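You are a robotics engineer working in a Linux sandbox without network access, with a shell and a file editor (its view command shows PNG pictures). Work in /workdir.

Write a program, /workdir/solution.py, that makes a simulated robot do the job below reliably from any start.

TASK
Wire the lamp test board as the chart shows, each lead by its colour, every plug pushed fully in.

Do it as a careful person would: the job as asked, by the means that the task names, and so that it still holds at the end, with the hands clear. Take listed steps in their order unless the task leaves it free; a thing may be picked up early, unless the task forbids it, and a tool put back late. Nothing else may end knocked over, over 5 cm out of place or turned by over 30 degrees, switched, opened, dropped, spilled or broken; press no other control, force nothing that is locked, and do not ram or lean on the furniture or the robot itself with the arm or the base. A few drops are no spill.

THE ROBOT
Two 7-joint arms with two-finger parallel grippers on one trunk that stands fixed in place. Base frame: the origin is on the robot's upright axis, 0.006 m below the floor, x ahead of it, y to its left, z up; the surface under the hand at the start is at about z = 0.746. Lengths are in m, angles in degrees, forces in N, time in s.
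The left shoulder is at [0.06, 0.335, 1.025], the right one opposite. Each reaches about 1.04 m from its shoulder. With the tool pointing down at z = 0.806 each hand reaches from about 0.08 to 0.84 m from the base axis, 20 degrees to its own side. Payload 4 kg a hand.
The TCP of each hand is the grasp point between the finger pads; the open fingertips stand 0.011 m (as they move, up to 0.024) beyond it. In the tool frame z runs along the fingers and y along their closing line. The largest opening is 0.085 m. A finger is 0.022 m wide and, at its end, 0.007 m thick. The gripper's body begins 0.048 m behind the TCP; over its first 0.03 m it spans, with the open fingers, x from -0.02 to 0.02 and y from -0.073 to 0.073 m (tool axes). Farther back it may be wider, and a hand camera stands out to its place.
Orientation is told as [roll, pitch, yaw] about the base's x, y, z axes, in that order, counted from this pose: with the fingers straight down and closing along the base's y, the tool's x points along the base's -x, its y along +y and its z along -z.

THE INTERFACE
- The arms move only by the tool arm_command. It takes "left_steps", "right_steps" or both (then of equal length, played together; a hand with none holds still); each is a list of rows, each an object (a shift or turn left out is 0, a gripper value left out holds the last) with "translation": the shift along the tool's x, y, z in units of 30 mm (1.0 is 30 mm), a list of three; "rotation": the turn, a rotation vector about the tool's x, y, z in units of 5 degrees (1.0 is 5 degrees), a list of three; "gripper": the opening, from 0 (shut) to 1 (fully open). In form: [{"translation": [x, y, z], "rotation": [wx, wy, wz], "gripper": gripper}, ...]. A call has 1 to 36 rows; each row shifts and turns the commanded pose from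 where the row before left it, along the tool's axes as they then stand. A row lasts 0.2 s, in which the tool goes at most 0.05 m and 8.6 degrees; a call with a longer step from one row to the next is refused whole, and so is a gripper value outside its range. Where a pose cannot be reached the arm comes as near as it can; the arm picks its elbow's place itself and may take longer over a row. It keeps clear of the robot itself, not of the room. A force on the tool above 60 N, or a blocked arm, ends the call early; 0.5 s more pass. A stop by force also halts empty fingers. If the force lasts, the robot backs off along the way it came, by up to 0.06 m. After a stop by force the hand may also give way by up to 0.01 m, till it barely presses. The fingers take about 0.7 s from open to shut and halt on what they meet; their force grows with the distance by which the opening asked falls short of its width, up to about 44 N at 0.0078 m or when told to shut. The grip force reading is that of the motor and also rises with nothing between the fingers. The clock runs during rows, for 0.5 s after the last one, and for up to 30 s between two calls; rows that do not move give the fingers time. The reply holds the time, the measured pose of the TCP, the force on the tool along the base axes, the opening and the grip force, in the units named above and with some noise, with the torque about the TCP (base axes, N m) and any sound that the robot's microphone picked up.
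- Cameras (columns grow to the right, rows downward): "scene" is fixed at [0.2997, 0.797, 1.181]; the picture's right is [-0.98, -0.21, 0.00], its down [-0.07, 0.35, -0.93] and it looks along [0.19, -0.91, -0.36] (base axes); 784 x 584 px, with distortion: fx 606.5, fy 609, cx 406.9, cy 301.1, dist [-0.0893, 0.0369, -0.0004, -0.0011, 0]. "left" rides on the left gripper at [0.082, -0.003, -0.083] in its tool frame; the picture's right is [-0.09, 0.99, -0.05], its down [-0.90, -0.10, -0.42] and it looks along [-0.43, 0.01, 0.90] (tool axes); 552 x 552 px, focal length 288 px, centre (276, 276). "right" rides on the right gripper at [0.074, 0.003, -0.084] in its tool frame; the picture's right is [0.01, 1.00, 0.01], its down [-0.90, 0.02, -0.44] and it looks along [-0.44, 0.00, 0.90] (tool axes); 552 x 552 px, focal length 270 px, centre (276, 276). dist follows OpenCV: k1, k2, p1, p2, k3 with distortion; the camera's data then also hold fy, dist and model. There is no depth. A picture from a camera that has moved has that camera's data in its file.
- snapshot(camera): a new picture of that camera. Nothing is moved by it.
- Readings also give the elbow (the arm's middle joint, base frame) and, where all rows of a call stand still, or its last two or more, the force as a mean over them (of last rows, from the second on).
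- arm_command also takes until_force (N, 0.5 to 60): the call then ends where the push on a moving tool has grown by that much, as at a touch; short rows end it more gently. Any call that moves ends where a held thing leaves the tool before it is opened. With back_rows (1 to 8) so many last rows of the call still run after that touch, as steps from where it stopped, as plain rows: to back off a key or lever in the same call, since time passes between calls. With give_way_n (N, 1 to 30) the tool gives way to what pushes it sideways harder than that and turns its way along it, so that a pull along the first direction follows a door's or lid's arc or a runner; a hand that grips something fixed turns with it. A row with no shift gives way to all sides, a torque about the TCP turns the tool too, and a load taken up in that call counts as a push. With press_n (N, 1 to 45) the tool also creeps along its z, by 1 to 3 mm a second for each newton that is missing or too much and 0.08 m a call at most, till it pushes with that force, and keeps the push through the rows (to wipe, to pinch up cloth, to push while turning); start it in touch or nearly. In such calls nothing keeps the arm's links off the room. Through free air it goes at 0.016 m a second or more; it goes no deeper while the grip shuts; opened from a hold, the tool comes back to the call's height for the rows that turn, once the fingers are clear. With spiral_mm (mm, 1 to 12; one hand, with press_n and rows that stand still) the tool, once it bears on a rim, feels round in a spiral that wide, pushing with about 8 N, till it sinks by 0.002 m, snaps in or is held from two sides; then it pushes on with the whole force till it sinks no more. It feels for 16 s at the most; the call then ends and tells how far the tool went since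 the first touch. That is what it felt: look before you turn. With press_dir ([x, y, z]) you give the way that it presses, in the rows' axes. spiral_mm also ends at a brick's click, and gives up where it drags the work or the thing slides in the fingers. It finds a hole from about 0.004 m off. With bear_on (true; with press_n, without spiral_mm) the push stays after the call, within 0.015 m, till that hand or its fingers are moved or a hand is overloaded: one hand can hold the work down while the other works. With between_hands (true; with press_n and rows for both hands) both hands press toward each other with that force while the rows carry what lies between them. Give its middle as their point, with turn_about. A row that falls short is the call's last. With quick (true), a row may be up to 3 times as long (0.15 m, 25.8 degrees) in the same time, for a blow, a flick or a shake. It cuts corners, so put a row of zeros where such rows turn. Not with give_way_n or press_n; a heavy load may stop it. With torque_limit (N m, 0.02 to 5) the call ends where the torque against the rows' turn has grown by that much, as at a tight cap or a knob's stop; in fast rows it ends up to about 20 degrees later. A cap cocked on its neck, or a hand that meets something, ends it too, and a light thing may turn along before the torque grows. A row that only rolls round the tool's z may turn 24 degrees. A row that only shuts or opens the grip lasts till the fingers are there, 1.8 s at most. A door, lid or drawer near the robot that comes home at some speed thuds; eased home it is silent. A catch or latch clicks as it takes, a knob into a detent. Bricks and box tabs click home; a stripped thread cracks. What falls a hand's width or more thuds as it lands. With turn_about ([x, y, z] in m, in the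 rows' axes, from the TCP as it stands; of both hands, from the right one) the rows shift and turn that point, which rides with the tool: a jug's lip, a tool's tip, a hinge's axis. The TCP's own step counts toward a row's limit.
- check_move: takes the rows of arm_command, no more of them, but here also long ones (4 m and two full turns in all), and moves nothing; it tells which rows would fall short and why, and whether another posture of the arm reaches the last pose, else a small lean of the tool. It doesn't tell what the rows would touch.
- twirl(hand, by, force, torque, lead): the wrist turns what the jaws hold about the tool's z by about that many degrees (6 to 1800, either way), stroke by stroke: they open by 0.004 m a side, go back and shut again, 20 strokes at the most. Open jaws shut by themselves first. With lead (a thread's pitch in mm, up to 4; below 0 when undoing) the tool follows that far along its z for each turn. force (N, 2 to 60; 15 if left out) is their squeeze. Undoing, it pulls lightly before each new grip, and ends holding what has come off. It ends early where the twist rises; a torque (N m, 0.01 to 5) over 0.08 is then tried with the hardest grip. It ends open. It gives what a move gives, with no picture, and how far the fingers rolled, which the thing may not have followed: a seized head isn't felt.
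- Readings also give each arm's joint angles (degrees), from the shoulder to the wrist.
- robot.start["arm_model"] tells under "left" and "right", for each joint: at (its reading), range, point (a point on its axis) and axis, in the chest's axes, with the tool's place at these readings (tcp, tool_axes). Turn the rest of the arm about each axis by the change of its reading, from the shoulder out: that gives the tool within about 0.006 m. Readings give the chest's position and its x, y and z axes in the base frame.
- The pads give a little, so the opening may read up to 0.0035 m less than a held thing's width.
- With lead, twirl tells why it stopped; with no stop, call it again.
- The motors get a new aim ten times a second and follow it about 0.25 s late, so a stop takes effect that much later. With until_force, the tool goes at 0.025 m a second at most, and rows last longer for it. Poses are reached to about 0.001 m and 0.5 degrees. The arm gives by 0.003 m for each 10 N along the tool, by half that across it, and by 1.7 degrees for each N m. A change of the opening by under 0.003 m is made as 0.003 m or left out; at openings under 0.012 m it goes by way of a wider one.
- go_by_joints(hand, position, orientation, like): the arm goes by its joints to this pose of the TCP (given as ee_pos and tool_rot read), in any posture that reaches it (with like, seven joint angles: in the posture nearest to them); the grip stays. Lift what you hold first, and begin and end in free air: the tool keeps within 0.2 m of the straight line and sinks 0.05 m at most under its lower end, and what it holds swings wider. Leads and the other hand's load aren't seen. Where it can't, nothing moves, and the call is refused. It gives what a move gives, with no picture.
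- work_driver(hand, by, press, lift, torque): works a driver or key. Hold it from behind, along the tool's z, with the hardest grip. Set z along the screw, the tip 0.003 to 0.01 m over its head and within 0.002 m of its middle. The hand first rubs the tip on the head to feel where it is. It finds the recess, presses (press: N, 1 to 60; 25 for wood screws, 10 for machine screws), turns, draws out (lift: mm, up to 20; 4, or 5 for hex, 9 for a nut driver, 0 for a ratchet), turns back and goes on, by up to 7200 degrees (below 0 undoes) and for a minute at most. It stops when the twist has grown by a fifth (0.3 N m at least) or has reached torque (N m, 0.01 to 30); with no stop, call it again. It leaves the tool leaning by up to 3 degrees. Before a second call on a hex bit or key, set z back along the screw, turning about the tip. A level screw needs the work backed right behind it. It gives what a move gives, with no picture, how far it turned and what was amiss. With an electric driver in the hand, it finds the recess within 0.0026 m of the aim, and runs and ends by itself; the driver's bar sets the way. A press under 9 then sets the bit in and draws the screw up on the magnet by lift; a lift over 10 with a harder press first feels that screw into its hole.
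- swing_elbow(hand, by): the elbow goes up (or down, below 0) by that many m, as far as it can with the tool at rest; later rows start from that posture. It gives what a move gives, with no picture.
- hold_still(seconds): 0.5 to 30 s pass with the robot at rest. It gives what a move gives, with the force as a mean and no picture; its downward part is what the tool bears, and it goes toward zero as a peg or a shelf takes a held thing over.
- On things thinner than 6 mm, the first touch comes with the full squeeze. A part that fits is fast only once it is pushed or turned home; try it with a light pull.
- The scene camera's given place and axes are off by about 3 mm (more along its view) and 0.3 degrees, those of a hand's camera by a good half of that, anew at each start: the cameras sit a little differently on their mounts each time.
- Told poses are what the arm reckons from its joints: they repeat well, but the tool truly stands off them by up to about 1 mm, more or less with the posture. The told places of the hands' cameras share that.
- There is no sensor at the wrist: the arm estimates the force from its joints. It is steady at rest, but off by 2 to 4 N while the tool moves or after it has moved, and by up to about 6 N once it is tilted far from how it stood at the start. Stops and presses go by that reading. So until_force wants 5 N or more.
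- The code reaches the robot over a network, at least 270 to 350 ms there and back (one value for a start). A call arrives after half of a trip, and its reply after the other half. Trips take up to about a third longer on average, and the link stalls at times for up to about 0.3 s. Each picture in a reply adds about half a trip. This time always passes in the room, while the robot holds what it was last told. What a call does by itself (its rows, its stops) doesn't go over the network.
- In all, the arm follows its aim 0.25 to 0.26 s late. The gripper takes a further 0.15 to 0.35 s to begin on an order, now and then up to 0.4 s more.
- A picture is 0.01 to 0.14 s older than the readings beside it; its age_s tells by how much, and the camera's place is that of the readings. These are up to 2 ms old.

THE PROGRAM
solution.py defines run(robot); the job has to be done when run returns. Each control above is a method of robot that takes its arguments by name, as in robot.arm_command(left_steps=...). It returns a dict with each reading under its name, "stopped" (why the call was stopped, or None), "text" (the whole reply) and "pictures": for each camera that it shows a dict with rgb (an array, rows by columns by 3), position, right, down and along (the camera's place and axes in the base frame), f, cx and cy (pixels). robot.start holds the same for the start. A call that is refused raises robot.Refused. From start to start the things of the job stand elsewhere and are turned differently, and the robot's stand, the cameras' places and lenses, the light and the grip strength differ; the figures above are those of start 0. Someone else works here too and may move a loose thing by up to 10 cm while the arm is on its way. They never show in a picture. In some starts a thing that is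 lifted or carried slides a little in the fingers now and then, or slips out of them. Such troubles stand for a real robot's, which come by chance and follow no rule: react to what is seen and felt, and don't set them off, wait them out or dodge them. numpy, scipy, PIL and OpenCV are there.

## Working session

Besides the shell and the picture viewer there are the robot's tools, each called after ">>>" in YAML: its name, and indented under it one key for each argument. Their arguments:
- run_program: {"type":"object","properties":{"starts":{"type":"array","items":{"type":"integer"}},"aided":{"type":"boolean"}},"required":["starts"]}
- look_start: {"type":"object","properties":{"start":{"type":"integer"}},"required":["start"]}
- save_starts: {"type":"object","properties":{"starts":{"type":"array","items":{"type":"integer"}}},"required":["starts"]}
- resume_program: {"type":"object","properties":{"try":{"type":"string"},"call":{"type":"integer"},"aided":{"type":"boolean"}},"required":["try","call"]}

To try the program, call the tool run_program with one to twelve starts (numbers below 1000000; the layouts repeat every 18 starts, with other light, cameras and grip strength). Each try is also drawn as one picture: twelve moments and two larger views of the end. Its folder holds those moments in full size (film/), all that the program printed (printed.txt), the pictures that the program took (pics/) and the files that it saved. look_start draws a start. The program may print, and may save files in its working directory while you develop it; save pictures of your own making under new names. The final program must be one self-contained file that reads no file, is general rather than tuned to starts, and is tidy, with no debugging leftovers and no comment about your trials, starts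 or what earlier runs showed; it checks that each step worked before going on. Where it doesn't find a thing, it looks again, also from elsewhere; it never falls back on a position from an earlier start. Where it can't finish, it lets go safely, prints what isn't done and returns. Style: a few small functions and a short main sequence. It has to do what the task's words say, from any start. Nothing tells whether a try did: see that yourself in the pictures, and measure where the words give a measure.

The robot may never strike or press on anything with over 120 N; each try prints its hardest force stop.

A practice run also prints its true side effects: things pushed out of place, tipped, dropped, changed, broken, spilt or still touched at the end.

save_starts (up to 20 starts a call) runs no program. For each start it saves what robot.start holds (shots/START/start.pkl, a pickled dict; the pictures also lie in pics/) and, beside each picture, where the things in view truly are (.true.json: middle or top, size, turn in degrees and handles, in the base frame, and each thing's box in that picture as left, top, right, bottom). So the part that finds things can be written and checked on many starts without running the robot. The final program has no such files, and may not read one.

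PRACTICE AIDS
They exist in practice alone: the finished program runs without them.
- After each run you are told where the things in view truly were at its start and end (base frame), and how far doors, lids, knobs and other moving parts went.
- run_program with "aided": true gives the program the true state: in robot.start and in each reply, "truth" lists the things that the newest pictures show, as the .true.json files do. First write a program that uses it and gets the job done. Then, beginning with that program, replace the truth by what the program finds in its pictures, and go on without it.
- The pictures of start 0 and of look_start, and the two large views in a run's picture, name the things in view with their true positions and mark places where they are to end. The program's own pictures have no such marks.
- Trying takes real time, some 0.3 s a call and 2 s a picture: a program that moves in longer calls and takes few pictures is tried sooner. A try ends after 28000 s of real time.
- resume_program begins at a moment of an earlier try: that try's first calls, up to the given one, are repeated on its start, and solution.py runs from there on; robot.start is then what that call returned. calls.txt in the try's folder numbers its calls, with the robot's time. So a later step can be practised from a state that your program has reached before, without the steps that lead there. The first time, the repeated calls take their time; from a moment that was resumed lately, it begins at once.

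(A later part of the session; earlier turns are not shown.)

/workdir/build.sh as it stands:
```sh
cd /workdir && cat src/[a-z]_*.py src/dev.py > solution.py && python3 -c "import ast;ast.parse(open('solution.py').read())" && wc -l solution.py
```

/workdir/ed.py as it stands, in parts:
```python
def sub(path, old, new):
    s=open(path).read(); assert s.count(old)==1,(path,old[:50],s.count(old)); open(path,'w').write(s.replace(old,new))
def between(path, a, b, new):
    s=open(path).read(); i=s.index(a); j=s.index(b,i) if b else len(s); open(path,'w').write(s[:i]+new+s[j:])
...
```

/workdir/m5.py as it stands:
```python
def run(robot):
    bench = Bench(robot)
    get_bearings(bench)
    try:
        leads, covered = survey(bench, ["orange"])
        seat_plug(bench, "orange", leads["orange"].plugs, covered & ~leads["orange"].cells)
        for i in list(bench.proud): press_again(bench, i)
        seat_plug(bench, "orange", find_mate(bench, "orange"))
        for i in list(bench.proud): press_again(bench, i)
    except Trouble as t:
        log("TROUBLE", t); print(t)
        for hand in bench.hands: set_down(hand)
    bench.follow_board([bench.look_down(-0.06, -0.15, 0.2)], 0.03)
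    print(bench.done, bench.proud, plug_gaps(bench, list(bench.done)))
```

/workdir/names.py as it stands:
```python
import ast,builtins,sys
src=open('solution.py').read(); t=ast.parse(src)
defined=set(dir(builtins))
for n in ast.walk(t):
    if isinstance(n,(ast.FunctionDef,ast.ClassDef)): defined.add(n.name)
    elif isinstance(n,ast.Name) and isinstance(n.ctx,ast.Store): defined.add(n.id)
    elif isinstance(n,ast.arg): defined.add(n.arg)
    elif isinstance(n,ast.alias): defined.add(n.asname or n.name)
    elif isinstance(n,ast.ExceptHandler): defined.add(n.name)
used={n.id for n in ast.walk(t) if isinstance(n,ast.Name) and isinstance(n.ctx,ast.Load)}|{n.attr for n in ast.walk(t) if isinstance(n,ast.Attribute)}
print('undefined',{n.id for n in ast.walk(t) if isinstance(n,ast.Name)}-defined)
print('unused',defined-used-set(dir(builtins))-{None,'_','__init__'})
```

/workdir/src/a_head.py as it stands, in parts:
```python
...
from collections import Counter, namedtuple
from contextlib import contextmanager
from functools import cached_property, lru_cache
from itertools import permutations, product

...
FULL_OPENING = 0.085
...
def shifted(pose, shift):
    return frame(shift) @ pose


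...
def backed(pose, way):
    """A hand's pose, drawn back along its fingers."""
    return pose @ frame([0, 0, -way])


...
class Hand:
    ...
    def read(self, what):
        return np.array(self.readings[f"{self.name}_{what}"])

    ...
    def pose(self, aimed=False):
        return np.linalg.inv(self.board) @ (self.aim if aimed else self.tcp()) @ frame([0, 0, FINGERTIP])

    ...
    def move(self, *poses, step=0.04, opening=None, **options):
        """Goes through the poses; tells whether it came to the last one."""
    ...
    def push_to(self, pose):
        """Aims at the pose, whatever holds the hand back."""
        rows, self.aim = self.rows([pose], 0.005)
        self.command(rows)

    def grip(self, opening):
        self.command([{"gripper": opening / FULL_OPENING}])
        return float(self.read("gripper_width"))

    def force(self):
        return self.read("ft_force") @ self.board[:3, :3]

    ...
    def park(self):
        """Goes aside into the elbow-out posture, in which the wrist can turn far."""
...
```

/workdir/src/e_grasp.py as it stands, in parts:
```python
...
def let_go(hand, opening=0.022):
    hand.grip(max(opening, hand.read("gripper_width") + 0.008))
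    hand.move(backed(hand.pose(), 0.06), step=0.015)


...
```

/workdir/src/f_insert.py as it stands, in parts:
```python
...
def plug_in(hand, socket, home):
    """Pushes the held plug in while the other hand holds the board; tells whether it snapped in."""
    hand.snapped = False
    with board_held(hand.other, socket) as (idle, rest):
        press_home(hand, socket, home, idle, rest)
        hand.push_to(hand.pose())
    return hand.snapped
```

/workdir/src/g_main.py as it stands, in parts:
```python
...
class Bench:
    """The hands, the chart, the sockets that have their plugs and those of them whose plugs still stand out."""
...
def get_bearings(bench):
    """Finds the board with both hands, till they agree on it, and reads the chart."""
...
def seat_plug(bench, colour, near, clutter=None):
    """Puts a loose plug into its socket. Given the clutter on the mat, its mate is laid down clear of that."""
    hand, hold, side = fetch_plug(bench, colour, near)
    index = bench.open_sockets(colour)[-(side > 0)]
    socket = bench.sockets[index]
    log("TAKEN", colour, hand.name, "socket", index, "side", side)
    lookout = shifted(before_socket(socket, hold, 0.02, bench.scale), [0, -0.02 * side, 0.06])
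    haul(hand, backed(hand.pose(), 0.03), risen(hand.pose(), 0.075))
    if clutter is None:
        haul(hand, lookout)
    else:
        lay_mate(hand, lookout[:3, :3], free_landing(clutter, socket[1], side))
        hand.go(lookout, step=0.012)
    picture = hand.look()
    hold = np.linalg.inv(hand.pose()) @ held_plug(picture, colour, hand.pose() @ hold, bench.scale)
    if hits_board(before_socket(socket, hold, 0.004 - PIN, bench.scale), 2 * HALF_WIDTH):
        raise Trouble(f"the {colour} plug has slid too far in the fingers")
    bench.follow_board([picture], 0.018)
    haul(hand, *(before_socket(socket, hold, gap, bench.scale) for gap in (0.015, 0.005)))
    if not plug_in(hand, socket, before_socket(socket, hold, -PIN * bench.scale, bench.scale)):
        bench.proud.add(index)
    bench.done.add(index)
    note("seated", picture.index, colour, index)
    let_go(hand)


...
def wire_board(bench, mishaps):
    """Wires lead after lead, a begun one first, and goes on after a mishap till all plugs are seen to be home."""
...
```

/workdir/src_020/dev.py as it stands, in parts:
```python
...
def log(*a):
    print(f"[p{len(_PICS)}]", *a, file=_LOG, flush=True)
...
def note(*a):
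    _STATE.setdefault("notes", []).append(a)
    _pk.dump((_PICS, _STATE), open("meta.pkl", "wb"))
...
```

```bash
cd /workdir && cat src/b_board.py src/c_chart.py src/d_plugs.py
```

```text
# ---------------------------------------------------------------- the board

def socket_spots(picture):
    """Pixels at the middles of round, brassy spots on a pale ground."""
    rgb = cv2.GaussianBlur(picture.rgb, (0, 0), 0.7)
    spots = []
    for size in (41, 25, 15):
        ground = cv2.morphologyEx(rgb, cv2.MORPH_CLOSE, disc(size))
        shade = rgb / (ground + 1)
        count, blobs, boxes, middles = cv2.connectedComponentsWithStats(np.uint8(shade[..., 2] < 0.72))
        for i in range(1, count):
            x, y, w, h, area = boxes[i]
            if not (size / 3 < w <= size and 0.35 * w < h < 1.6 * w and area > 0.5 * w * h):
                continue
            inside = shade[y:y + h, x:x + w][blobs[y:y + h, x:x + w] == i]
            beside = rgb[y + h // 2].take([x - 3, x + w + 2], axis=0, mode="clip")
            brassy = np.percentile(inside[:, 0] - inside[:, 2], 80) > 0.15
            pale = beside.min() > 0.66 * max(beside.max(), ground[y + h // 2, x + w // 2].max())
            whole = min(x, y) > 0 and max(x + w, y + h) < len(rgb)
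            if brassy and pale and whole and all(np.linalg.norm(middles[i] - spot) > 4 for spot in spots):
                spots.append(middles[i])
    return np.reshape(spots, (-1, 2))


def socket_places(scale):
    across = ((SOCKETS - 1) / 2 - np.arange(SOCKETS)) * SPACING
    return grid([0.0], across, [SOCKET_HEIGHT]).reshape(-1, 3) * scale


def fit_row(views):
    """The board's pose in the base frame and its scale, if the views show the whole row."""
    best, found = 0, None
    for level in np.arange(0.75, 0.815, 0.001):
        points = np.vstack([picture.meet(spots, 2, level) for picture, spots in views])
        for left, right in product(points, repeat=2):
            span = left - right
            scale = np.linalg.norm(span) / (SPACING * (SOCKETS - 1))
            if not (0.88 < scale < 1.1 and span[1] > abs(span[0])):
                continue
            gaps = np.linalg.norm(np.linspace(left, right, SOCKETS)[:, None] - points, axis=2)
            score = (1 - 5 * gaps[gaps < 0.016]).sum() - 10 * abs(scale - 1)
            if (gaps.min(1) < 0.01).sum() >= SOCKETS - 2 and score > best:
                foot = (left + right) / 2 - [0, 0, SOCKET_HEIGHT * scale]
                best, found = score, (frame(foot, heading(np.degrees(np.arctan2(-span[0], span[1])))), scale)
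    return found


def board_guesses(hands):
    """Looks for the board from one place after another, and yields its pose and scale where it is seen."""
    views = []
    for place, lean, yaw in [([0.44, 0.17, 1.0], 28, 5), ([0.42, 0.28, 1.04], 24, 10),
                             ([0.48, 0.14, 0.97], 32, -15), ([0.44, 0.34, 0.98], 30, 0)]:
        for hand in reversed(hands):
            hand.board = hand.mount_error = np.eye(4)
            hand.move(hand_pose(np.multiply(place, [1, hand.side, 1]), lean, yaw * hand.side))
        for hand in hands:
            picture = hand.look()
            views.append((picture, socket_spots(picture)))
        found = fit_row(views[-4:])
        if found:
            yield found
            views.clear()


def calibrate(hand, scale):
    """Fits the board's pose, as this arm reckons it, and its camera's mounting; tells the scale, or None."""
    middle = np.clip(into(hand.board, [0.55, 0.2 * hand.side, 0])[1], -0.17, 0.17)
    views = []
    for x, y, z, lean, yaw, roll in [(-0.10, 0, 0.15, 25, 0, 0), (-0.08, 0.05, 0.11, 25, -35, 0),
                                     (-0.05, 0, 0.12, 5, 0, -15), (-0.05, 0, 0.08, 22, 0, 0),
                                     (-0.07, 0, 0.08, 42, 0, 0), (-0.08, -0.05, 0.11, 25, 35, 0)]:
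        hand.move(hand_pose([x, middle + y * hand.side, z], lean, yaw * hand.side, roll * hand.side))
        picture = hand.look()
        views.append((picture, socket_spots(picture)))

    def model(change):
        return (hand.board @ frame(change[:3], heading(np.degrees(change[3]))), scale + change[4],
                frame(change[5:8], Rotation.from_rotvec(change[8:]).as_matrix()))

    def misses(change):
        """For each spot, its way in pixels to the nearest socket of the model."""
        board, size, mount_error = model(change)
        ways = []
        for picture, spots in views:
            picture.pose = np.linalg.inv(board) @ picture.told @ mount_error
            sockets = picture.project(socket_places(size))
            ways.append(sockets[cKDTree(sockets).query(spots)[1]] - spots)
        return np.vstack(ways)

    change = np.zeros(11)
    for limit in (25, 5, 2):
        near = np.linalg.norm(misses(change), axis=1) < limit
        change = least_squares(lambda c: np.r_[misses(c)[near].ravel(), c[5:8] / 0.003, c[8:] / 0.005],
                               change, loss="soft_l1", x_scale=0.001).x
    if near.sum() < 15:
        return None
    log("calib", hand.name, near.sum(), len(near), misses(change)[near].std().round(2), (change * 1000).round(1), model(change)[0][:3, 3], round(model(change)[1], 4))
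    hand.board, scale, hand.mount_error = model(change)
    return scale


def board_shift(marks, points, reach):
    """The shift of the board, within that reach, that brings its marks onto the points where marks are seen."""
    starts, ends = np.nonzero(np.linalg.norm(marks[:, None] - points, axis=2) < reach)
    if not len(starts):
        return np.eye(4)
    tree, guesses = cKDTree(points), []
    for yaw in np.arange(-180 * reach, 180 * reach, 0.5):
        moved = (marks - marks[starts, None]) @ heading(yaw).T + points[ends, None]
        merits = ramp(tree.query(moved)[0], 0.007, 0.003).sum(1) - 20 * np.linalg.norm(moved - marks, axis=2).mean(1)
        guesses.append((merits.max(), moved[merits.argmax()]))
    gaps, nearest = tree.query(max(guesses, key=lambda guess: guess[0])[1])
    was, seen = marks[gaps < 0.005], points[nearest[gaps < 0.005]]
    if len(was) < 3 and np.abs(seen - was).max() > 0.012:
        return np.eye(4)

    def shift(change):
        return frame([*change[:2], 0], heading(change[2]))

    change = least_squares(lambda c: np.r_[(out_of(shift(c), was) - seen).ravel(), c * [0.1, 0.1, 0.0005]],
                           [0, 0, 0], loss="soft_l1", f_scale=0.001).x
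    log("  board", len(was), "of", len(points), (change * [1e3, 1e3, 1]).round(1), "max", (np.abs(out_of(shift(change), was) - was).max() * 1e3).round(1), "res", ((out_of(shift(change), was) - seen)[:, 0] * 1e3).round(1))
    return shift(change)


# ---------------------------------------------------------------- the chart

def chart_order(picture):
    """The colours of the chart's terminals from left to right, or None if they can't be read.

    A cut that crosses two wires of every strong colour lies just under the terminals.
    The wires are evenly spaced there, and the white ones fill the two gaps.
    """
    hues, saturation, value = picture.shades
    hues = np.where((saturation > 0.27) & (value > 0.4), hues, -1)
    across = np.arange(0.45, -0.45, -0.001)
    votes = {}
    for height, slope in product(np.arange(0.5, 0.15, -0.003), (-0.08, 0, 0.08)):
        cut = np.column_stack([np.full_like(across, 0.25), across, height + slope * across])
        labels = picture.sample(hues, cut, order=0, outside=-1)
        wires = []
        for index, name in enumerate(HUES):
            runs = ndimage.find_objects(ndimage.label(labels == index)[0])
            wires += [((run.start + run.stop) / 2, name) for run, in runs if 3 <= run.stop - run.start < 25]
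        wires.sort()
        if sorted(name for _, name in wires) != sorted(2 * list(HUES)):
            continue
        places = np.array([place for place, _ in wires])
        spacing = np.median(np.diff(places))
        steps = np.diff(places) / spacing
        slots = np.r_[0, np.cumsum(np.round(steps))].astype(int)
        if np.abs(steps - np.round(steps)).max() > 0.3 or steps.min() < 0.5 or slots[-1] >= SOCKETS:
            continue
        white = picture.sample(value, cut)
        along = np.polyfit(slots, places, 2)
        orders = []
        for first in range(slots[-1] - SOCKETS + 1, 1):
            row = range(first, first + SOCKETS)
            gaps = np.polyval(along, np.setdiff1d(row, slots))
            named = dict(zip(slots, (name for _, name in wires)))
            orders.append((np.interp(gaps, np.arange(len(white)), white).sum(),
                           tuple(named.get(slot, "white") for slot in row)))
        order = max(orders)[1]
        votes[order] = votes.get(order, 0) + 1
    return max(votes, key=votes.get) if votes and max(votes.values()) >= 3 else None


def read_chart(hand):
    for place, lean, yaw in [([-0.04, -0.02, 0.36], 66, 0), ([-0.07, -0.02, 0.39], 66, -10),
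                             ([-0.07, 0.02, 0.39], 66, 10), ([-0.02, 0, 0.33], 72, 0)]:
        hand.move(risen(hand.pose(), 0.2), hand_pose(place, lean, yaw))
        order = chart_order(hand.look())
        if order:
            return order
    raise Trouble("the chart could not be read")


# ---------------------------------------------------------------- seeing plugs and cords

@lru_cache
def body_edges():
    """Points along the edges of a plug's body, inside their rounding, and the faces that meet there."""
    half = np.array([HALF_LENGTH, HALF_WIDTH, HALF_WIDTH]) - ROUNDING
    edges = []
    for axis, count in enumerate((5, 3, 3)):
        along, first, second = np.roll(np.eye(3), -axis, axis=0)
        for a, b, share in product((-1, 1), (-1, 1), np.linspace(-0.85, 0.85, count)):
            edges.append([(share * along + a * first + b * second) * half, a * first, b * second])
    return np.array(edges).transpose(1, 0, 2)


def plug_pose(plug):
    """A plug is told by the middle of its body and the yaw, rise and roll of its pin."""
    return frame(plug[:3], heading(*plug[3:]))


def plug_match(picture, layer, plugs, scale, margin):
    """How well the outline of each of these plugs fits a colour layer of the picture."""
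    places, axes = plugs[:, :3], heading(*plugs[:, 3:].T)
    sight = unit(np.einsum("ni,nij->nj", picture.pose[:3, 3] - places, axes))

    def seen(local, source=layer):
        return picture.sample(source, places[:, None] + scale * local @ axes.transpose(0, 2, 1))

    core, first, second = body_edges()
    a, b = (sight @ first.T)[..., None], (sight @ second.T)[..., None]
    outward = unit(first * abs(b) + second * abs(a))
    on_rim = (a * b < 0)[..., 0]
    inner, outer = seen(core + outward * (ROUNDING - margin)), seen(core + outward * (ROUNDING + margin))
    body = ((inner - 0.8 * outer) * on_rim).sum(1) / np.maximum(on_rim.sum(1), 1)

    aside = unit(np.cross(sight, [1, 0, 0]))[:, None]

    def rod(stations, radii, source):
        middle, radii = np.outer(stations, [1, 0, 0]), np.reshape(radii, (-1, 1))
        return sum(seen(middle + side * aside * np.maximum(radii - margin, 0), source)
                   - seen(middle + side * aside * (radii + margin), source) for side in (-1, 1)).mean(1) / 2

    boot = rod(-HALF_LENGTH - np.array([0.005, 0.009, 0.014]), [0.0033, 0.0029, CORD_RADIUS], layer)
    pin = rod(HALF_LENGTH + np.array([0.008, 0.012]), [0.0018] * 2, picture.layers["white"])
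    beyond = rod(HALF_LENGTH + PIN + np.array([0.004, 0.008]), [CORD_RADIUS] * 2, layer)
    return body + 0.35 * boot + 0.15 * pin - 0.2 * np.maximum(beyond, 0)


def climb(score, start, spread, rounds=10):
    """Maximises the score of a plug by a random search that narrows."""
    random = np.random.default_rng(0)
    best, spread = np.array(start, float), np.array(spread, float)
    for _ in range(rounds):
        tried = np.vstack([best, best + spread * random.normal(size=(200, len(best)))])
        elite = tried[np.argsort(-score(tried))[:12]]
        best, spread = elite[:4].mean(0), 0.4 * spread + 0.5 * elite.std(0)
    return score(best[None])[0], best


def overlapping(plug, places):
    return (np.abs(into(plug_pose(plug), places)) < [0.02, 0.008, 0.009]).all(-1)


def plug_scorer(pictures, colour, scale, margin=0.0013):
    """Rates plugs by their outlines in the pictures, and a little by how flat they lie on the mat."""
    def score(plugs):
        match = np.mean([plug_match(p, p.layers[colour], plugs, scale, margin) for p in pictures], axis=0)
        lowest = plugs[:, 2] - HALF_WIDTH - HALF_LENGTH * np.abs(np.sin(np.radians(plugs[:, 4])))
        return match - 0.001 * np.abs(plugs[:, 4:]).sum(1) - ramp(lowest, -0.003, -0.02)
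    return score


def distinct(fits):
    """The plugs that fit well enough, the best first, without doubles."""
    plugs = []
    for quality, plug in sorted(fits, key=lambda fit: -fit[0]):
        if quality > 0.5 and not any(overlapping(other, plug[:3]) for other in plugs):
            plugs.append(plug)
            log("  plug", round(quality, 2), (plug * [1e3, 1e3, 1e3, 1, 1, 1]).round(1))
    return plugs


def fit_plugs(pictures, colour, seeds, scale):
    """Likely plugs around the seeds, with their scores. In a single picture they count as lying flat."""
    if not len(seeds):
        return []
    seeds = np.random.default_rng(0).permutation(seeds)[:260]
    tried = np.array([[*seed, yaw, 0, 0] for seed in seeds for yaw in range(-180, 180, 15)])
    tried = tried[np.argsort(-plug_scorer(pictures, colour, scale, 0.0025)(tried))]
    spread = np.array([0.002, 0.002, 0.003, 8, 12, 10]) * (1 if len(pictures) > 1 else [1, 1, 0, 1, 0, 0])
    fits = []
    while len(tried) and len(fits) < 6:
        fits.append(climb(plug_scorer(pictures, colour, scale), tried[0], spread))
        turned = np.abs(wrapped(tried[:, 3] - tried[0, 3])) > 40
        tried = tried[turned | ~(overlapping(tried[0], tried[:, :3]) | overlapping(fits[-1][1], tried[:, :3]))]
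    return fits


def carve(pictures, points):
    """The lead colour's index at each point, or -1. Near the mat, one picture may show it hidden."""
    labels = np.sort([p.sample(p.labels, points, order=0, outside=-1) for p in pictures], axis=0)
    middle = labels[len(labels) // 2]
    agreeing = (labels == middle).sum(0) + (points[..., 2] < 0.013)
    on_board = (points[..., 0] > -0.005) & (np.abs(points[..., 1]) < HALF_BOARD)
    return np.where((labels[0] >= 0) & (agreeing >= len(pictures)) & ~on_board, middle, -1)


def thick(mask):
    """Those cells of a grid where the mask is wider than a cord."""
    return ndimage.binary_erosion(mask, np.ones((4, 4, 1)))


def corded_groups(mask):
    """Numbers those groups of cells of a flat grid that hold some length of cord."""
    def opened(size):
        return cv2.morphologyEx(np.uint8(mask), cv2.MORPH_OPEN, disc(size))

    slim = mask[..., 0] & (cv2.dilate(opened(17), disc(11)) == 0)
    cord = slim & (opened(2) > cv2.dilate(opened(5), disc(5)))
    groups, count = ndimage.label(cv2.dilate(np.uint8(slim), disc(15)))
    return (groups * slim * (np.bincount(groups[cord], minlength=count + 1) > 20)[groups])[..., None]


def map_leads(pictures, colours, scale):
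    """For each colour that is found, the cells of the mat that its lead covers and its plugs; and all covered cells."""
    nearest = np.argmin([np.abs(MAT[..., 1] - picture.pose[1, 3]) for picture in pictures], axis=0)
    labels = np.choose(nearest, [carve([picture], MAT) for picture in pictures])
    leads = {}
    for colour in colours:
        groups = corded_groups(labels == COLOURS.index(colour))
        log("lead", colour)
        plugs = distinct([fit for i, picture in enumerate(pictures)
                          for fit in fit_plugs([picture], colour, MAT[thick(groups) & (nearest == i)], scale)])[:2]
        if plugs:
            own = [groups[overlapping(plug, MAT)].max(initial=0) for plug in plugs]
            leads[colour] = Lead(np.isin(groups, own) & (groups > 0), plugs)
    return leads, labels >= 0


def lies_on(upper, lower):
    """Whether the upper lead's cells join pieces of the lower one."""
    pieces, _ = ndimage.label(lower.cells, np.ones((3, 3, 3)))
    large = lower.cells & (np.bincount(pieces.ravel()) > 15)[pieces]
    joined, _ = ndimage.label(lower.cells | ndimage.binary_dilation(upper.cells, iterations=2), np.ones((3, 3, 3)))
    return len(set(joined[large])) < len(set(pieces[large]))


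def scan(hand, colour, place, filled, scale):
    """Looks closely at a place from three sides: the loose plugs of that colour and all that lies there."""
    pictures = []
    for side in np.copysign(1, hand.pose()[1, 3] - place[1]) * np.array([1, 0, -1]):
        x, y = place[0] + (-0.05 if side else 0.03), place[1] + 0.075 * side
        low = side and (x < -0.07 or abs(y) > HALF_BOARD + 0.1)
        hand.travel(hand_pose([x, y, 0.1 if low else 0.19], 10 * abs(side), -22 * side), opening=FULL_OPENING)
        pictures.append(hand.look())
    span = np.arange(-0.12, 0.12, 0.002)
    points = grid(place[0] + span - 0.02, place[1] + span, np.arange(0.002, 0.07, 0.002))
    labels = carve(pictures, points)
    in_sockets = (points[..., 0] > -0.04) & (points[..., 2] > 0.022) & (np.abs(points[..., 1]) < HALF_BOARD)
    own = (labels == COLOURS.index(colour)) & ~in_sockets
    plugs = distinct(fit_plugs(pictures, colour, points[thick(own)], scale))
    # Carving leaves a ridge on top of each thing, so the topmost layer is dropped.
    solid = (labels >= 0) & (np.roll(labels, -1, axis=2) >= 0)
    for socket in filled:
        x, y, z = np.moveaxis(np.abs(points - socket), -1, 0)
        solid |= np.maximum(y, z) < np.interp(x, [0.027, 0.028, 0.06, 0.061], [HALF_WIDTH, 0.004, 0.002, 0])
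    return Sight(colour, pictures, plugs, points[solid], own[solid])


def trace_cord(points, start, direction, length):
    """Places and directions every 5 mm along the cord that runs through the points."""
    stations, place, missed = [], start, 0
    for _ in range(int(length / 0.005)):
        step = 0.005 * direction
        near = points[np.linalg.norm(points - place - step, axis=1) < 0.006] - place - step
        missed = 0 if len(near) >= 3 else missed + 1
        if missed > 4:
            break
        if not missed:
            step = step + near.mean(0) - (near.mean(0) @ direction) * direction
            direction = unit(direction + 0.5 * unit(step))
            stations.append((place + step, direction))
        place = place + step
    return stations


def held_plug(picture, colour, guess, scale):
    """Measures the pose of the plug in the fingers, starting from a guess."""
    hues, saturation, value = picture.shades
    if colour == "white":
        red = cv2.GaussianBlur(picture.rgb[..., 0], (0, 0), 0.6)
        strength = np.maximum(0.7 * red / np.percentile(red, 99.8) - 0.13, 0)
    else:
        strength = saturation * value * (hues == COLOURS.index(colour))
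    layer = strength / np.maximum(cv2.dilate(strength, disc(7)), 0.4)
    start = np.array([*guess[:3, 3], 0, np.degrees(np.arcsin(guess[2, 0])), 0])
    ray = unit(start[:3] - picture.pose[:3, 3])

    def score(plugs):
        strayed = np.abs(plugs - start) @ [2, 10, 4, 0, 0.003, 0] + 20 * np.abs((plugs - start)[:, :3] @ ray)
        return plug_match(picture, layer, plugs, scale, 0.001) - strayed

    quality, plug = climb(score, start, [0.004, 0.0007, 0.003, 0, 10, 0], rounds=14)
    log("  held", round(quality, 2), (plug * [1e3, 1e3, 1e3, 1, 1, 1]).round(1), "d", ((plug - start) * [1e3, 1e3, 1e3, 1, 1, 1]).round(1)); note("held", picture.index, colour, start, plug)
    if quality < 0.3:
        raise Trouble(f"no {colour} plug is seen in the fingers")
    settled, unmoved = climb(score, start, [0.0007, 0.0007, 0.0007, 0, 0, 0], rounds=4)
    log("  unmoved", round(quality - settled, 3), ((unmoved - start) * 1e3).round(1)[:3])
    return plug_pose(plug if quality > settled + 0.08 else unmoved)


def plug_front(picture, colour, socket, scale, least=0.45):
    """Where the front of a plug of that colour is seen at the socket; None if no outline fits at least that well."""
    home = np.array([*(socket - [HALF_LENGTH * scale, 0, 0]), 0, 0, 0])
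    if np.abs(picture.project(socket) - picture.centre).max() > 0.6 * picture.focal:
        return None
    quality, plug = climb(plug_scorer([picture], colour, scale), home, [0.007, 0.003, 0, 2, 0, 10])
    log("  front", colour, round(quality, 2), ((plug - home) * [1e3, 1e3, 1e3, 1, 1, 1]).round(1)); note("gap", picture.index, colour, plug)
    return socket + plug[:3] - home[:3] if quality > least and overlapping(home, plug[:3]) else None
```

```bash
cd /workdir && cat src/e_grasp.py; cat ed.py; cat vp.py
```

```text
# ---------------------------------------------------------------- taking hold

def hits_board(pose, opening):
    """Whether the gripper would touch the board or the parts on top of it."""
    hull = [[a * half_x, b * (half_y + opening / 2), -back]
            for (back, half_x, half_y), a, b in product(GRIPPER_HULL, (-1, 1), (-1, 0, 1))]
    x, y, z = out_of(pose, hull).T
    inside = (x > -0.004) & (z < FACE_HEIGHT + 0.005) | (x > 0.012) & (z < 0.16)
    return (inside & (np.abs(y) < HALF_BOARD + 0.008)).any()


def fit_fingers(pose, half, things, target):
    """The best grasp at this pose, each finger keeping the gap with which it meets least on its way in."""
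    local = into(pose, things)
    passed = (np.abs(local[:, 0]) < HALF_FINGER + 0.001) & (local[:, 2] < 0)
    local, things = local[passed], things[passed]
    plugged_in = (things[:, 0] > -0.046) & (np.abs(things[:, 2] - SOCKET_HEIGHT) < 0.008)
    firm = np.where(plugged_in, 5, np.where(things[:, 2] > 0.018, 0.3, 1))
    gaps = np.array([[0.0015], [0.0025], [0.004], [0.006]])
    cost, chosen = 0, []
    for side in (1, -1):
        beyond = side * local[:, 1] - half - gaps
        trapped = (side * local[:, 1] >= 0) * (beyond < 0) * np.where(things[:, 2] > 0.013, 4, 1)
        landed = (beyond >= 0) * ramp(beyond, FINGER_END + 0.002, FINGER_END - 0.001)
        wedged = (beyond >= 0) & (beyond < FINGER_END - 0.4 * local[:, 2])
        costs = (trapped + firm * landed + np.where(plugged_in, 2, 0.04) * wedged).sum(1) / 20 + [1, 0.4, 0.1, 0]
        cost += costs.min()
        chosen.append(gaps[costs.argmin(), 0])
    pose, opening = pose @ frame([0, (chosen[0] - chosen[1]) / 2, 0]), 2 * half + sum(chosen)
    return Grasp(cost + 100 * hits_board(pose, opening), pose, opening, target)


def tip_height(lean, clearance):
    """The fingertips' height at which their lower corner keeps this clearance from the mat."""
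    return clearance + HALF_FINGER * abs(np.sin(np.radians(lean)))


def plug_grasps(hand, sight, plug, scale):
    """Ways to take a plug by its body. Fingers that are set askew turn it as they shut."""
    along, across, _ = into(frame(plug[:3], heading(plug[3])), sight.points).T
    width = np.interp(along, [-0.06, -0.03, -0.019, -0.017, 0.017, 0.018], [12, 7, 6.5, 9, 9, 0]) / 1000
    itself = sight.own & (np.abs(across) < width) & (sight.points[:, 2] < plug[2] + 0.02)
    pin = (along > 0.01) & (along < 0.03) & (np.abs(across) < 0.003) & (sight.points[:, 2] < plug[2] + 0.006)
    things = sight.points[~itself & ~pin & (np.hypot(along, across) < 0.07)]
    doubt = 6 * max(0.85 - plug_scorer(sight.pictures, sight.colour, scale)(plug[None])[0], 0)
    grasps = []
    for skew, back, lean, up in product((0, -10, 10, -22, 22, -35, 35), (0.004, 0.001, 0.008, 0.011),
                                        (16, 9, 26), (0, 0.004)):
        x, y, z = out_of(plug_pose(plug), [-back, 0, 0])
        lean = lean + np.clip(plug[4], -20, 15)
        pose = hand_pose([x, y, max(z - 0.006, tip_height(lean, 0.0008)) + up], lean, plug[3] + skew)
        turn = np.radians(abs(skew))
        half = scale * HALF_WIDTH * (1 / np.cos(turn) + 0.4 * abs(np.sin(np.radians(2 * plug[5]))))
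        grasp = fit_fingers(pose, half + HALF_FINGER * np.tan(turn), things, plug)
        awkward = abs(skew) / 25 + 130 * abs(back - 0.004) + abs(lean - plug[4] - 16) / 30 + 300 * up
        grasps.append(grasp._replace(cost=grasp.cost + doubt + awkward + 2 * hand.strain(pose) ** 2))
    return grasps


def cord_grasps(hand, sight, plug):
    """Ways to pinch the cord a little behind a plug."""
    pose = plug_pose(plug)
    stations = trace_cord(sight.points[sight.own], out_of(pose, [-HALF_LENGTH - BOOT, 0, 0]), -pose[:3, 0], 0.13)
    if not stations:
        return []
    squash = [1, 1, 0.5]
    line = np.array([out_of(pose, [-HALF_LENGTH - BOOT / 2, 0, 0])] + [place for place, _ in stations])
    itself = sight.own & (cKDTree(line * squash).query(sight.points * squash)[0] < 0.0058)
    grasps = []
    for (place, direction), skew, lean in product(stations[1:-2], (0, -15, 15), (2, 12)):
        yaw = wrapped(2 * yaw_of(direction)) / 2 + skew
        pinch = hand_pose([*place[:2], max(place[2] - 0.009, tip_height(lean, -0.0005))], lean, yaw)
        half = CORD_RADIUS + 0.001 + HALF_FINGER * np.tan(np.radians(abs(skew)))
        grasp = fit_fingers(pinch, half, sight.points[~itself], plug)
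        awkward = abs(skew) / 40 + lean / 25 + 20 * np.linalg.norm(place - plug[:3])
        grasps.append(grasp._replace(cost=grasp.cost + awkward + 2 * hand.strain(pinch) ** 2))
    return grasps


def easiest(hand, grasps, limit):
    """The cheapest grasp under the limit that the arm reaches, or None."""
    for grasp in sorted(grasps, key=lambda grasp: grasp.cost)[:24:3]:
        log("  grasp", round(grasp.cost, 2), (grasp.pose[:3, 3] * 1000).round(1), "yaw", round(yaw_of(grasp.pose[:3, 1]) - 90), "open", round(grasp.opening * 1000, 1))
        if grasp.cost > limit:
            break
        if hand.reaches(backed(grasp.pose, 0.06), grasp.pose):
            return grasp
    return None


def shut_on(hand, grasp):
    """Lowers the open fingers into the grasp, shuts them and tells their opening."""
    hand.move(backed(grasp.pose, 0.012), step=0.01, until_force=15)
    if not hand.move(grasp.pose, step=0.003, until_force=8) and hand.pose()[2, 3] > grasp.pose[2, 3] + 0.0055:
        raise Trouble("the fingers came down on something")
    return hand.grip(0)


def take_plug(hand, sight, grasp, scale):
    """Takes the plug after a last look at it; tells its pose in the fingers."""
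    hand.travel(backed(grasp.pose, 0.055), opening=grasp.opening)
    picture, colour = hand.look(), sight.colour
    before = np.median([plug_scorer([p], colour, scale)(grasp.target[None]) for p in sight.pictures])
    score = plug_scorer([picture], colour, scale)
    quality, plug = climb(score, grasp.target, [0.001, 0.001, 0, 2, 0, 0], rounds=5)
    backward, _ = climb(score, plug + [0, 0, 0, 180, 0, 0], [0.003, 0.003, 0.003, 4, 0, 0], rounds=5)
    drift = into(plug_pose(grasp.target), plug[:3])
    log("  last look", round(before, 2), round(quality, 2), round(backward, 2), (drift * 1000).round(1)); note("grasp", picture.index, colour, tuple(grasp))
    if quality < max(0.45 * before, backward - 0.1) or abs(drift[1]) > 0.003:
        raise Trouble(f"the {colour} plug does not lie as it was seen")
    width = shut_on(hand, grasp._replace(pose=grasp.pose @ frame([0, drift[1] / 2, 0])))
    if not 0.009 < width < 0.0138:
        raise Trouble(f"the fingers did not shut on the {colour} plug alone")
    x, _, z = into(hand.pose(), grasp.target[:3])
    lying = frame(out_of(hand.pose(), [x, 0, z]), heading(yaw_of(hand.pose()[:3, 1]) - 90, plug[4]))
    return np.linalg.inv(hand.pose()) @ lying


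def let_go(hand, opening=0.022):
    hand.grip(max(opening, hand.read("gripper_width") + 0.008))
    hand.move(backed(hand.pose(), 0.06), step=0.015)


def set_down(hand):
    """Lowers what the fingers may hold and leaves it there."""
    if hand.read("grip_force") > 10 and hand.read("gripper_width") > 0.002:
        x, _, z = hand.pose()[:3, 3]
        away = shifted(hand.pose(), [min(-0.07 - x, 0) if z > 0.02 else 0, 0, 0])
        hand.move(away, shifted(away, [0, 0, min(0.008 - z, 0)]), step=0.01, until_force=12)
    if hand.pose()[2, 3] < 0.06:
        let_go(hand)


def roomy_shift(sight, grasp, anchor):
    """The shift and turn that bring the grasp's plug to the most room; anchor is its mate's place."""
    plug = grasp.target
    along, across, _ = into(plug_pose(plug), sight.points).T
    itself = sight.own & (np.abs(across) < 0.009) & (along < 0.02)
    others = cKDTree(np.vstack([sight.points[~itself, :2], [[1, 1]]]))
    pivot = frame(grasp.pose[:3, 3])
    turn = pivot @ frame(turn=heading(np.clip(-wrapped(plug[3]) / 2, -50, 50))) @ np.linalg.inv(pivot)

    def merit(shift):
        body = out_of(shift @ plug_pose(plug), np.outer([-0.02, -0.01, 0, 0.01], [1, 0, 0]))
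        room = min(others.query(body[:, :2])[0].min(), 0.03)
        x, y = body[2, :2]
        stretch = 0 if anchor is None else max(abs(y - anchor[1]) - 0.1, 0)
        return room - max(x + 0.06, 0) - max(-0.15 - x, 0) / 2 - stretch - 0.1 * np.hypot(x - plug[0], y - plug[1])

    return max((shifted(turn, [x, y, 0]) for x in (-0.06, -0.03, -0.015, 0, 0.03) for y in np.arange(-0.1, 0.101, 0.01)
                if np.hypot(x, y) > 0.025), key=merit)


def move_aside(hand, sight, grasp, anchor):
    """Pinches the cord, draws its plug out from under any other and lays it down where there is more room."""
    hand.travel(backed(grasp.pose, 0.055), opening=grasp.opening)
    note("grasp", hand.look().index, "cord", tuple(grasp))
    if shut_on(hand, grasp) < 0.001:
        raise Trouble("the fingers missed the cord")
    start = hand.pose()
    goal = roomy_shift(sight, grasp, anchor) @ start
    log("  aside", (start[:3, 3] * 1000).round(), (goal[:3, 3] * 1000).round())
    trail = (start[:3, 3] - grasp.target[:3]) * [1, 1, 0]
    lift = [0, 0, 0.025 + 0.6 * np.linalg.norm(trail)]
    hand.move(shifted(start, 0.03 * unit(trail) + lift), shifted(goal, lift), shifted(goal, [0, 0, 0.004]),
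              step=0.01, until_force=10)
    let_go(hand, 0.015)


def sub(path, old, new):
    s=open(path).read(); assert s.count(old)==1,(path,old[:50],s.count(old)); open(path,'w').write(s.replace(old,new))
def between(path, a, b, new):
    s=open(path).read(); i=s.index(a); j=s.index(b,i) if b else len(s); open(path,'w').write(s[:i]+new+s[j:])
A,B,C,D,E,F,G=['/workdir/src/'+n+'.py' for n in 'a_head b_board c_chart d_plugs e_grasp f_insert g_main'.split()]
"""vp.py run i,j,k [cols]: those pictures with the fitted plugs of their notes"""
from off import *
r=Run(sys.argv[1]); ims=[]
for i in map(int,sys.argv[2].split(',')):
    p=r[i]; im=bgr(p)
    for n in r.state['notes']:
        if n[0]=='scan' and n[1]<=i<n[1]+3:
            for q in n[4]: draw_plug(im,p,q,r.scale)
        if n[0]=='held' and n[1]==i: draw_plug(im,p,n[4],r.scale)
        if n[0]=='gap' and n[1]==i: draw_plug(im,p,n[3],r.scale)
        if n[0]=='grasp' and n[1]==i:
            c,pose,op,t=n[3]
            for s in(1,-1):
                pts=p.project(out_of(pose,[[a*HALF_FINGER,s*(op/2+b*FINGER_END),0] for a,b in[(1,0),(1,1),(-1,1),(-1,0)]]))
                cv2.polylines(im,[np.int32(pts)],True,(0,255,0),1)
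    cv2.putText(im,str(i),(2,16),0,0.6,(0,255,255),2);ims.append(im[:400])
mont(ims,'v/a.png',int(sys.argv[3]) if len(sys.argv)>3 else 3,1)
```

```bash
cd /workdir && grep -v "   cmd" runs/023_start67/log.txt | tail -22; grep "   cmd" runs/023_start67/log.txt | tail -6 | cut -c1-200; cat runs/023_start67/printed.txt | tail -5; ls runs/023_start67/pics | tail -5
```

```text
[p24]    press [-1. -0.  0.] holder [ 4.  1. 32.] to go 9.0 holder moved [ 0.1  0.  -0. ]
[p24]    press [-5. -2.  2.] holder [ 3.  1. 35.] to go 8.0 holder moved [ 0. -0.  0.]
[p24]    press [-8. -2.  1.] holder [ 5. -0. 34.] to go 7.0 holder moved [-0.1 -0.   0.2]
[p24]    press [-12.  -0.   3.] holder [ 9. -2. 34.] to go 6.1 holder moved [-0.1 -0.   0.2]
[p24]    press [-12.   0.  -0.] holder [10. -1. 35.] to go 3.7 holder moved [-0.1 -0.   0.2]
[p24]    press [-15.  -1.   3.] holder [13. -2. 35.] to go 2.3 holder moved [-0.1 -0.   0.3]
[p24]   HOME [-15.  -1.   3.] 2.3
[p24]    park 172.8 l [ -74   54 -112   99   63   94  126] [0.14   0.659  1.2751] 
[p25]   front orange 1.01 [ -1.3  -0.4   0.   -0.7   0.  -12.3]
[p25]   board 8 of 8 [-0.2  0.  -0.1] max 0.7 res [ 0.1  0.  -0.2 -0.  -0.1 -0.1  0.7 -0.3]
[p25] lead orange
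[p25]   plug 1.33 [-100.8 -283.     6.   -31.4    0.     0. ]
[p25]   plug 0.83 [  -8.1 -224.3    6.    -4.5    0.     0. ]
[p28]   plug 1.2 [-101.1 -282.5    6.   -31.4    1.     0.2]
[p28]   grasp 0.5 [-104.  -279.6    5.8] yaw -31 open 21.8
[p29]   last look 1.22 1.31 1.0 [-0.5 -0.   0. ]
[p29] TROUBLE the fingers did not shut on the orange plug alone
[p30]   front orange 1.05 [-0.6 -0.7  0.  -0.9  0.   3.1]
[p30]   board 10 of 10 [ 0.2 -0.5 -0. ] max 0.5 res [ 0.1  0.1  0.  -0.1 -0.1 -0.1 -0.2 -0.   0.7 -0.3]
[p32]   front orange 1.12 [-1.7 -0.4  0.  -1.7  0.  -4.8]
[p32]   front orange 1.1 [-2.5 -0.2  0.   0.4  0.   4.3]
[p32]   GAPS {12: 2.1}
[p29]    cmd 193.7 r 2 {'until_force': 12} [-103.6 -279.     9.4] [  0.  -27.3 -32. ] F [-0.  1.  1.] w 0.0019 q [ 16  41 -14 130 101  32  25] 
[p29]    cmd 195.1 r 1  [-103.4 -279.     8.4] [  0.  -27.3 -32. ] F [-0.  1. -2.] w 0.0219 q [ 16  41 -14 130 101  32  25] 
[p29]    cmd 196.7 r 4  [-127.1 -264.7   62.2] [  0.1 -27.3 -32. ] F [ 0. -0. -2.] w 0.0219 q [ 18  31 -16 131  83  32  40] 
[p29]    cmd 199.2 r 7  [ -60.  -150.2  201. ] [ 0.3  0.2 -0.5] F [-0. -1.  0.] w 0.0853 q [-12  46 -66  81  42  80 125] 
[p30]    cmd 201.5 r 4  [  49.8 -202.4  189.4] [ 0.1  0.2 -1.1] F [-0.  0.  1.] w 0.0853 q [-10  55 -61  60  46  87 140] 
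[p31]    cmd 203.1 r 2  [  49.7 -242.4  190.1] [ 0.  -0.2 -0.6] F [-1.  1. -1.] w 0.0853 q [-16  55 -63  63  47  86 142] 
the fingers did not shut on the orange plug alone
{12} set() {12: np.float64(0.0020935573020514197)}
126_right.png
128_right.json
128_right.png
130_right.json
130_right.png
```

```bash
cd /workdir && grep "p29\]\|p28\]" runs/023_start67/log.txt | cut -c1-220; python3 vp.py 023_start67 25,26,27,28,29 3
```

```text
[p28]   plug 1.2 [-101.1 -282.5    6.   -31.4    1.     0.2]
[p28]   grasp 0.5 [-104.  -279.6    5.8] yaw -31 open 21.8
[p28]    cmd 186.2 r 10  [-125.8 -266.5   54.2] [ -0.1 -27.  -32.5] F [-0. -1. -1.] w 0.0219 q [ 17  33 -16 131  84  32  38] 
[p29]   last look 1.22 1.31 1.0 [-0.5 -0.   0. ]
[p29]    cmd 189.2 r 5 {'until_force': 15} [-108.3 -277.8   15.9] [ -0.2 -27.  -32.5] F [-0.  0. -0.] w 0.0219 q [ 16  40 -14 130  97  32  28] 
[p29]    cmd 190.8 r 4 {'until_force': 8} [-104.4 -280.     5.6] [ -0.2 -27.  -32.5] F [-0. -0. -2.] w 0.0216 q [ 16  41 -13 130 100  32  25] 
[p29]    cmd 192.5 r 1  [-103.9 -279.     8.9] [  0.  -27.3 -32. ] F [-2.  0.  4.] w 0.0024 q [ 16  41 -14 130 101  32  25] 
[p29] TROUBLE the fingers did not shut on the orange plug alone
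[p29]    cmd 193.7 r 2 {'until_force': 12} [-103.6 -279.     9.4] [  0.  -27.3 -32. ] F [-0.  1.  1.] w 0.0019 q [ 16  41 -14 130 101  32  25] 
[p29]    cmd 195.1 r 1  [-103.4 -279.     8.4] [  0.  -27.3 -32. ] F [-0.  1. -2.] w 0.0219 q [ 16  41 -14 130 101  32  25] 
[p29]    cmd 196.7 r 4  [-127.1 -264.7   62.2] [  0.1 -27.3 -32. ] F [ 0. -0. -2.] w 0.0219 q [ 18  31 -16 131  83  32  40] 
[p29]    cmd 199.2 r 7  [ -60.  -150.2  201. ] [ 0.3  0.2 -0.5] F [-0. -1.  0.] w 0.0853 q [-12  46 -66  81  42  80 125] 
```

View /workdir/v/a.png

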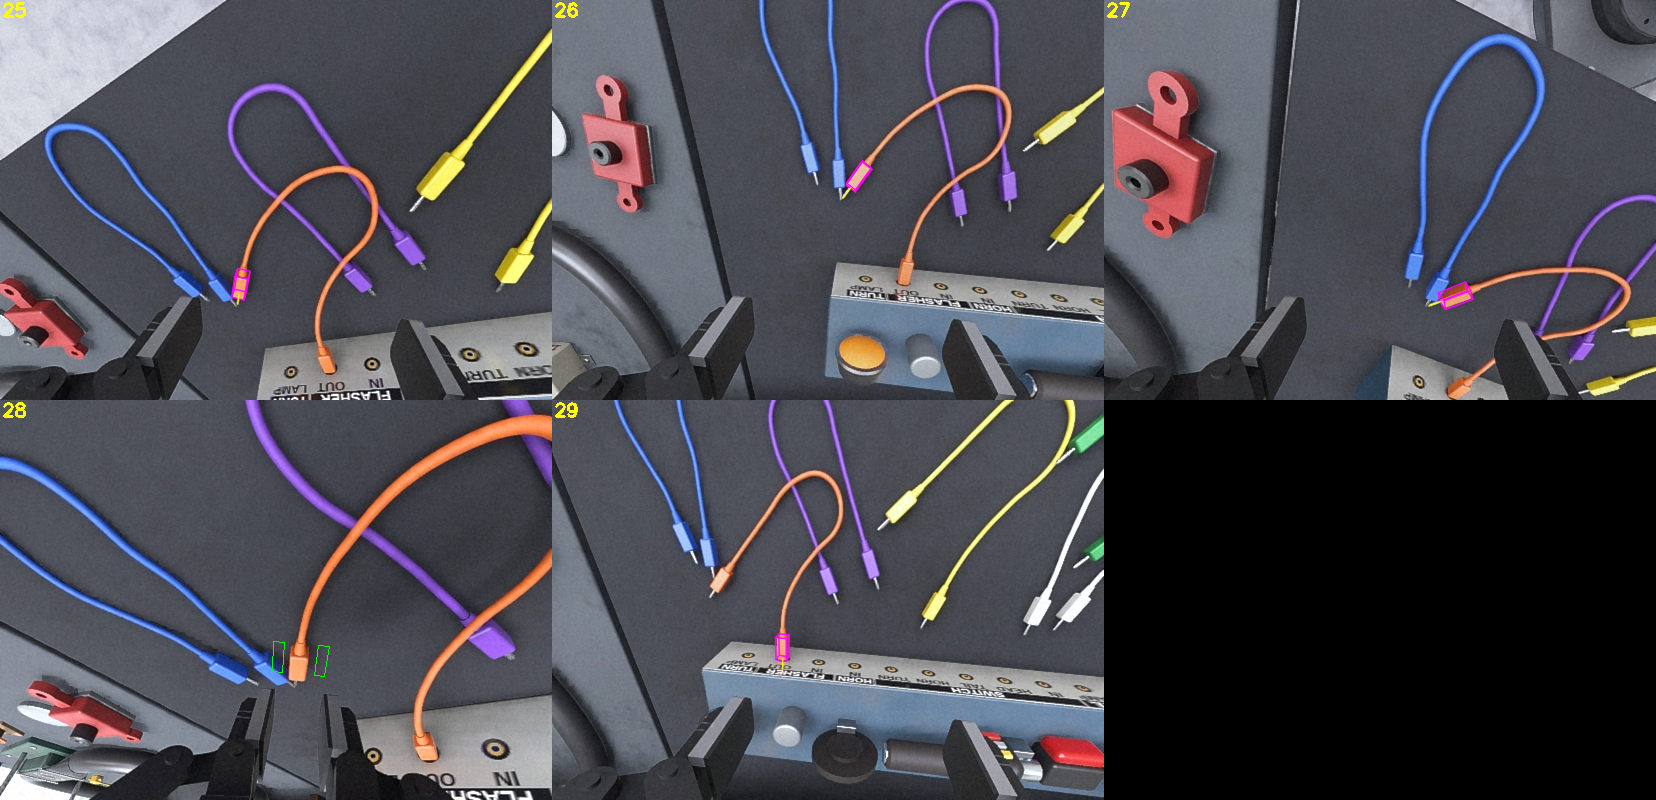

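```bash
cd /workdir && cat > /tmp/p6.py <<'EOF'
import sys; sys.path.insert(0,'/workdir')
from ed import *
sub(A,"from contextlib import contextmanager\n","from contextlib import contextmanager, suppress\n")
sub(A,"from itertools import permutations, product","from itertools import product")
sub(A,'''    def force(self):''','''    def holding(self):
        return self.read("grip_force") > 10 and self.read("gripper_width") > 0.001

    def force(self):''')
between(E,"def let_go(","def roomy_shift",'''def let_go(hand, opening=0.022):
    """Opens the fingers and draws them back, unless they are empty and clear already."""
    if hand.holding() or hand.pose()[2, 3] < 0.06:
        hand.grip(max(opening, hand.read("gripper_width") + 0.008))
        hand.move(backed(hand.pose(), 0.065), step=0.015)


def set_down(hand):
    """Lowers what the fingers may hold and leaves it there."""
    if hand.holding():
        x, _, z = hand.pose()[:3, 3]
        away = shifted(hand.pose(), [min(-0.07 - x, 0) if z > 0.02 else 0, 0, 0])
        hand.move(away, shifted(away, [0, 0, min(0.008 - z, 0)]), step=0.01, until_force=12)
    let_go(hand)


''')
sub(E,"hand.grip(max(opening, hand.read(\"gripper_width\") + 0.008))","hand.grip(np.clip(hand.read(\"gripper_width\") + 0.008, opening, FULL_OPENING))")
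sub(F,'''"""Pushes the held plug in while the other hand holds the board; tells whether it snapped in."""''','''"""Pushes the held plug in and lets go while the other hand holds the board; tells whether it snapped in."""''')
sub(F,'''        hand.push_to(hand.pose())
''','''        hand.push_to(hand.pose())
        let_go(hand)
''')
sub(G,'''    note("seated", picture.index, colour, index)
    let_go(hand)
''','''    note("seated", picture.index, colour, index)
''')
between(G,"def run(robot):",None,'''def report(bench):
    if not bench.chart:
        print("not done: no lead is plugged in")
    for index, colour in enumerate(bench.chart):
        if index not in bench.done - bench.proud:
            print(f"not done: the {colour} plug is not fully in socket {index + 1} from the left")


def run(robot):
    bench, mishaps = Bench(robot), (Trouble, robot.Refused)
    try:
        get_bearings(bench)
        wire_board(bench, mishaps)
    except mishaps as trouble:
        print(trouble)
    for hand in bench.hands:
        with suppress(*mishaps):
            set_down(hand)
            hand.park()
    report(bench)
    log("END done", len(bench.done), "proud", bench.proud, dict(bench.setbacks))
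''')
EOF
python3 /tmp/p6.py && grep -n "permutations" src/*.py; sh build.sh && python3 names.py; cat m5.py
```

```text
1310 solution.py
undefined set()
unused {'_tm'}
def run(robot):
    bench = Bench(robot)
    get_bearings(bench)
    try:
        leads, covered = survey(bench, ["orange"])
        seat_plug(bench, "orange", leads["orange"].plugs, covered & ~leads["orange"].cells)
        for i in list(bench.proud): press_again(bench, i)
        seat_plug(bench, "orange", find_mate(bench, "orange"))
        for i in list(bench.proud): press_again(bench, i)
    except Trouble as t:
        log("TROUBLE", t); print(t)
        for hand in bench.hands: set_down(hand)
    bench.follow_board([bench.look_down(-0.06, -0.15, 0.2)], 0.03)
    print(bench.done, bench.proud, plug_gaps(bench, list(bench.done)))
```

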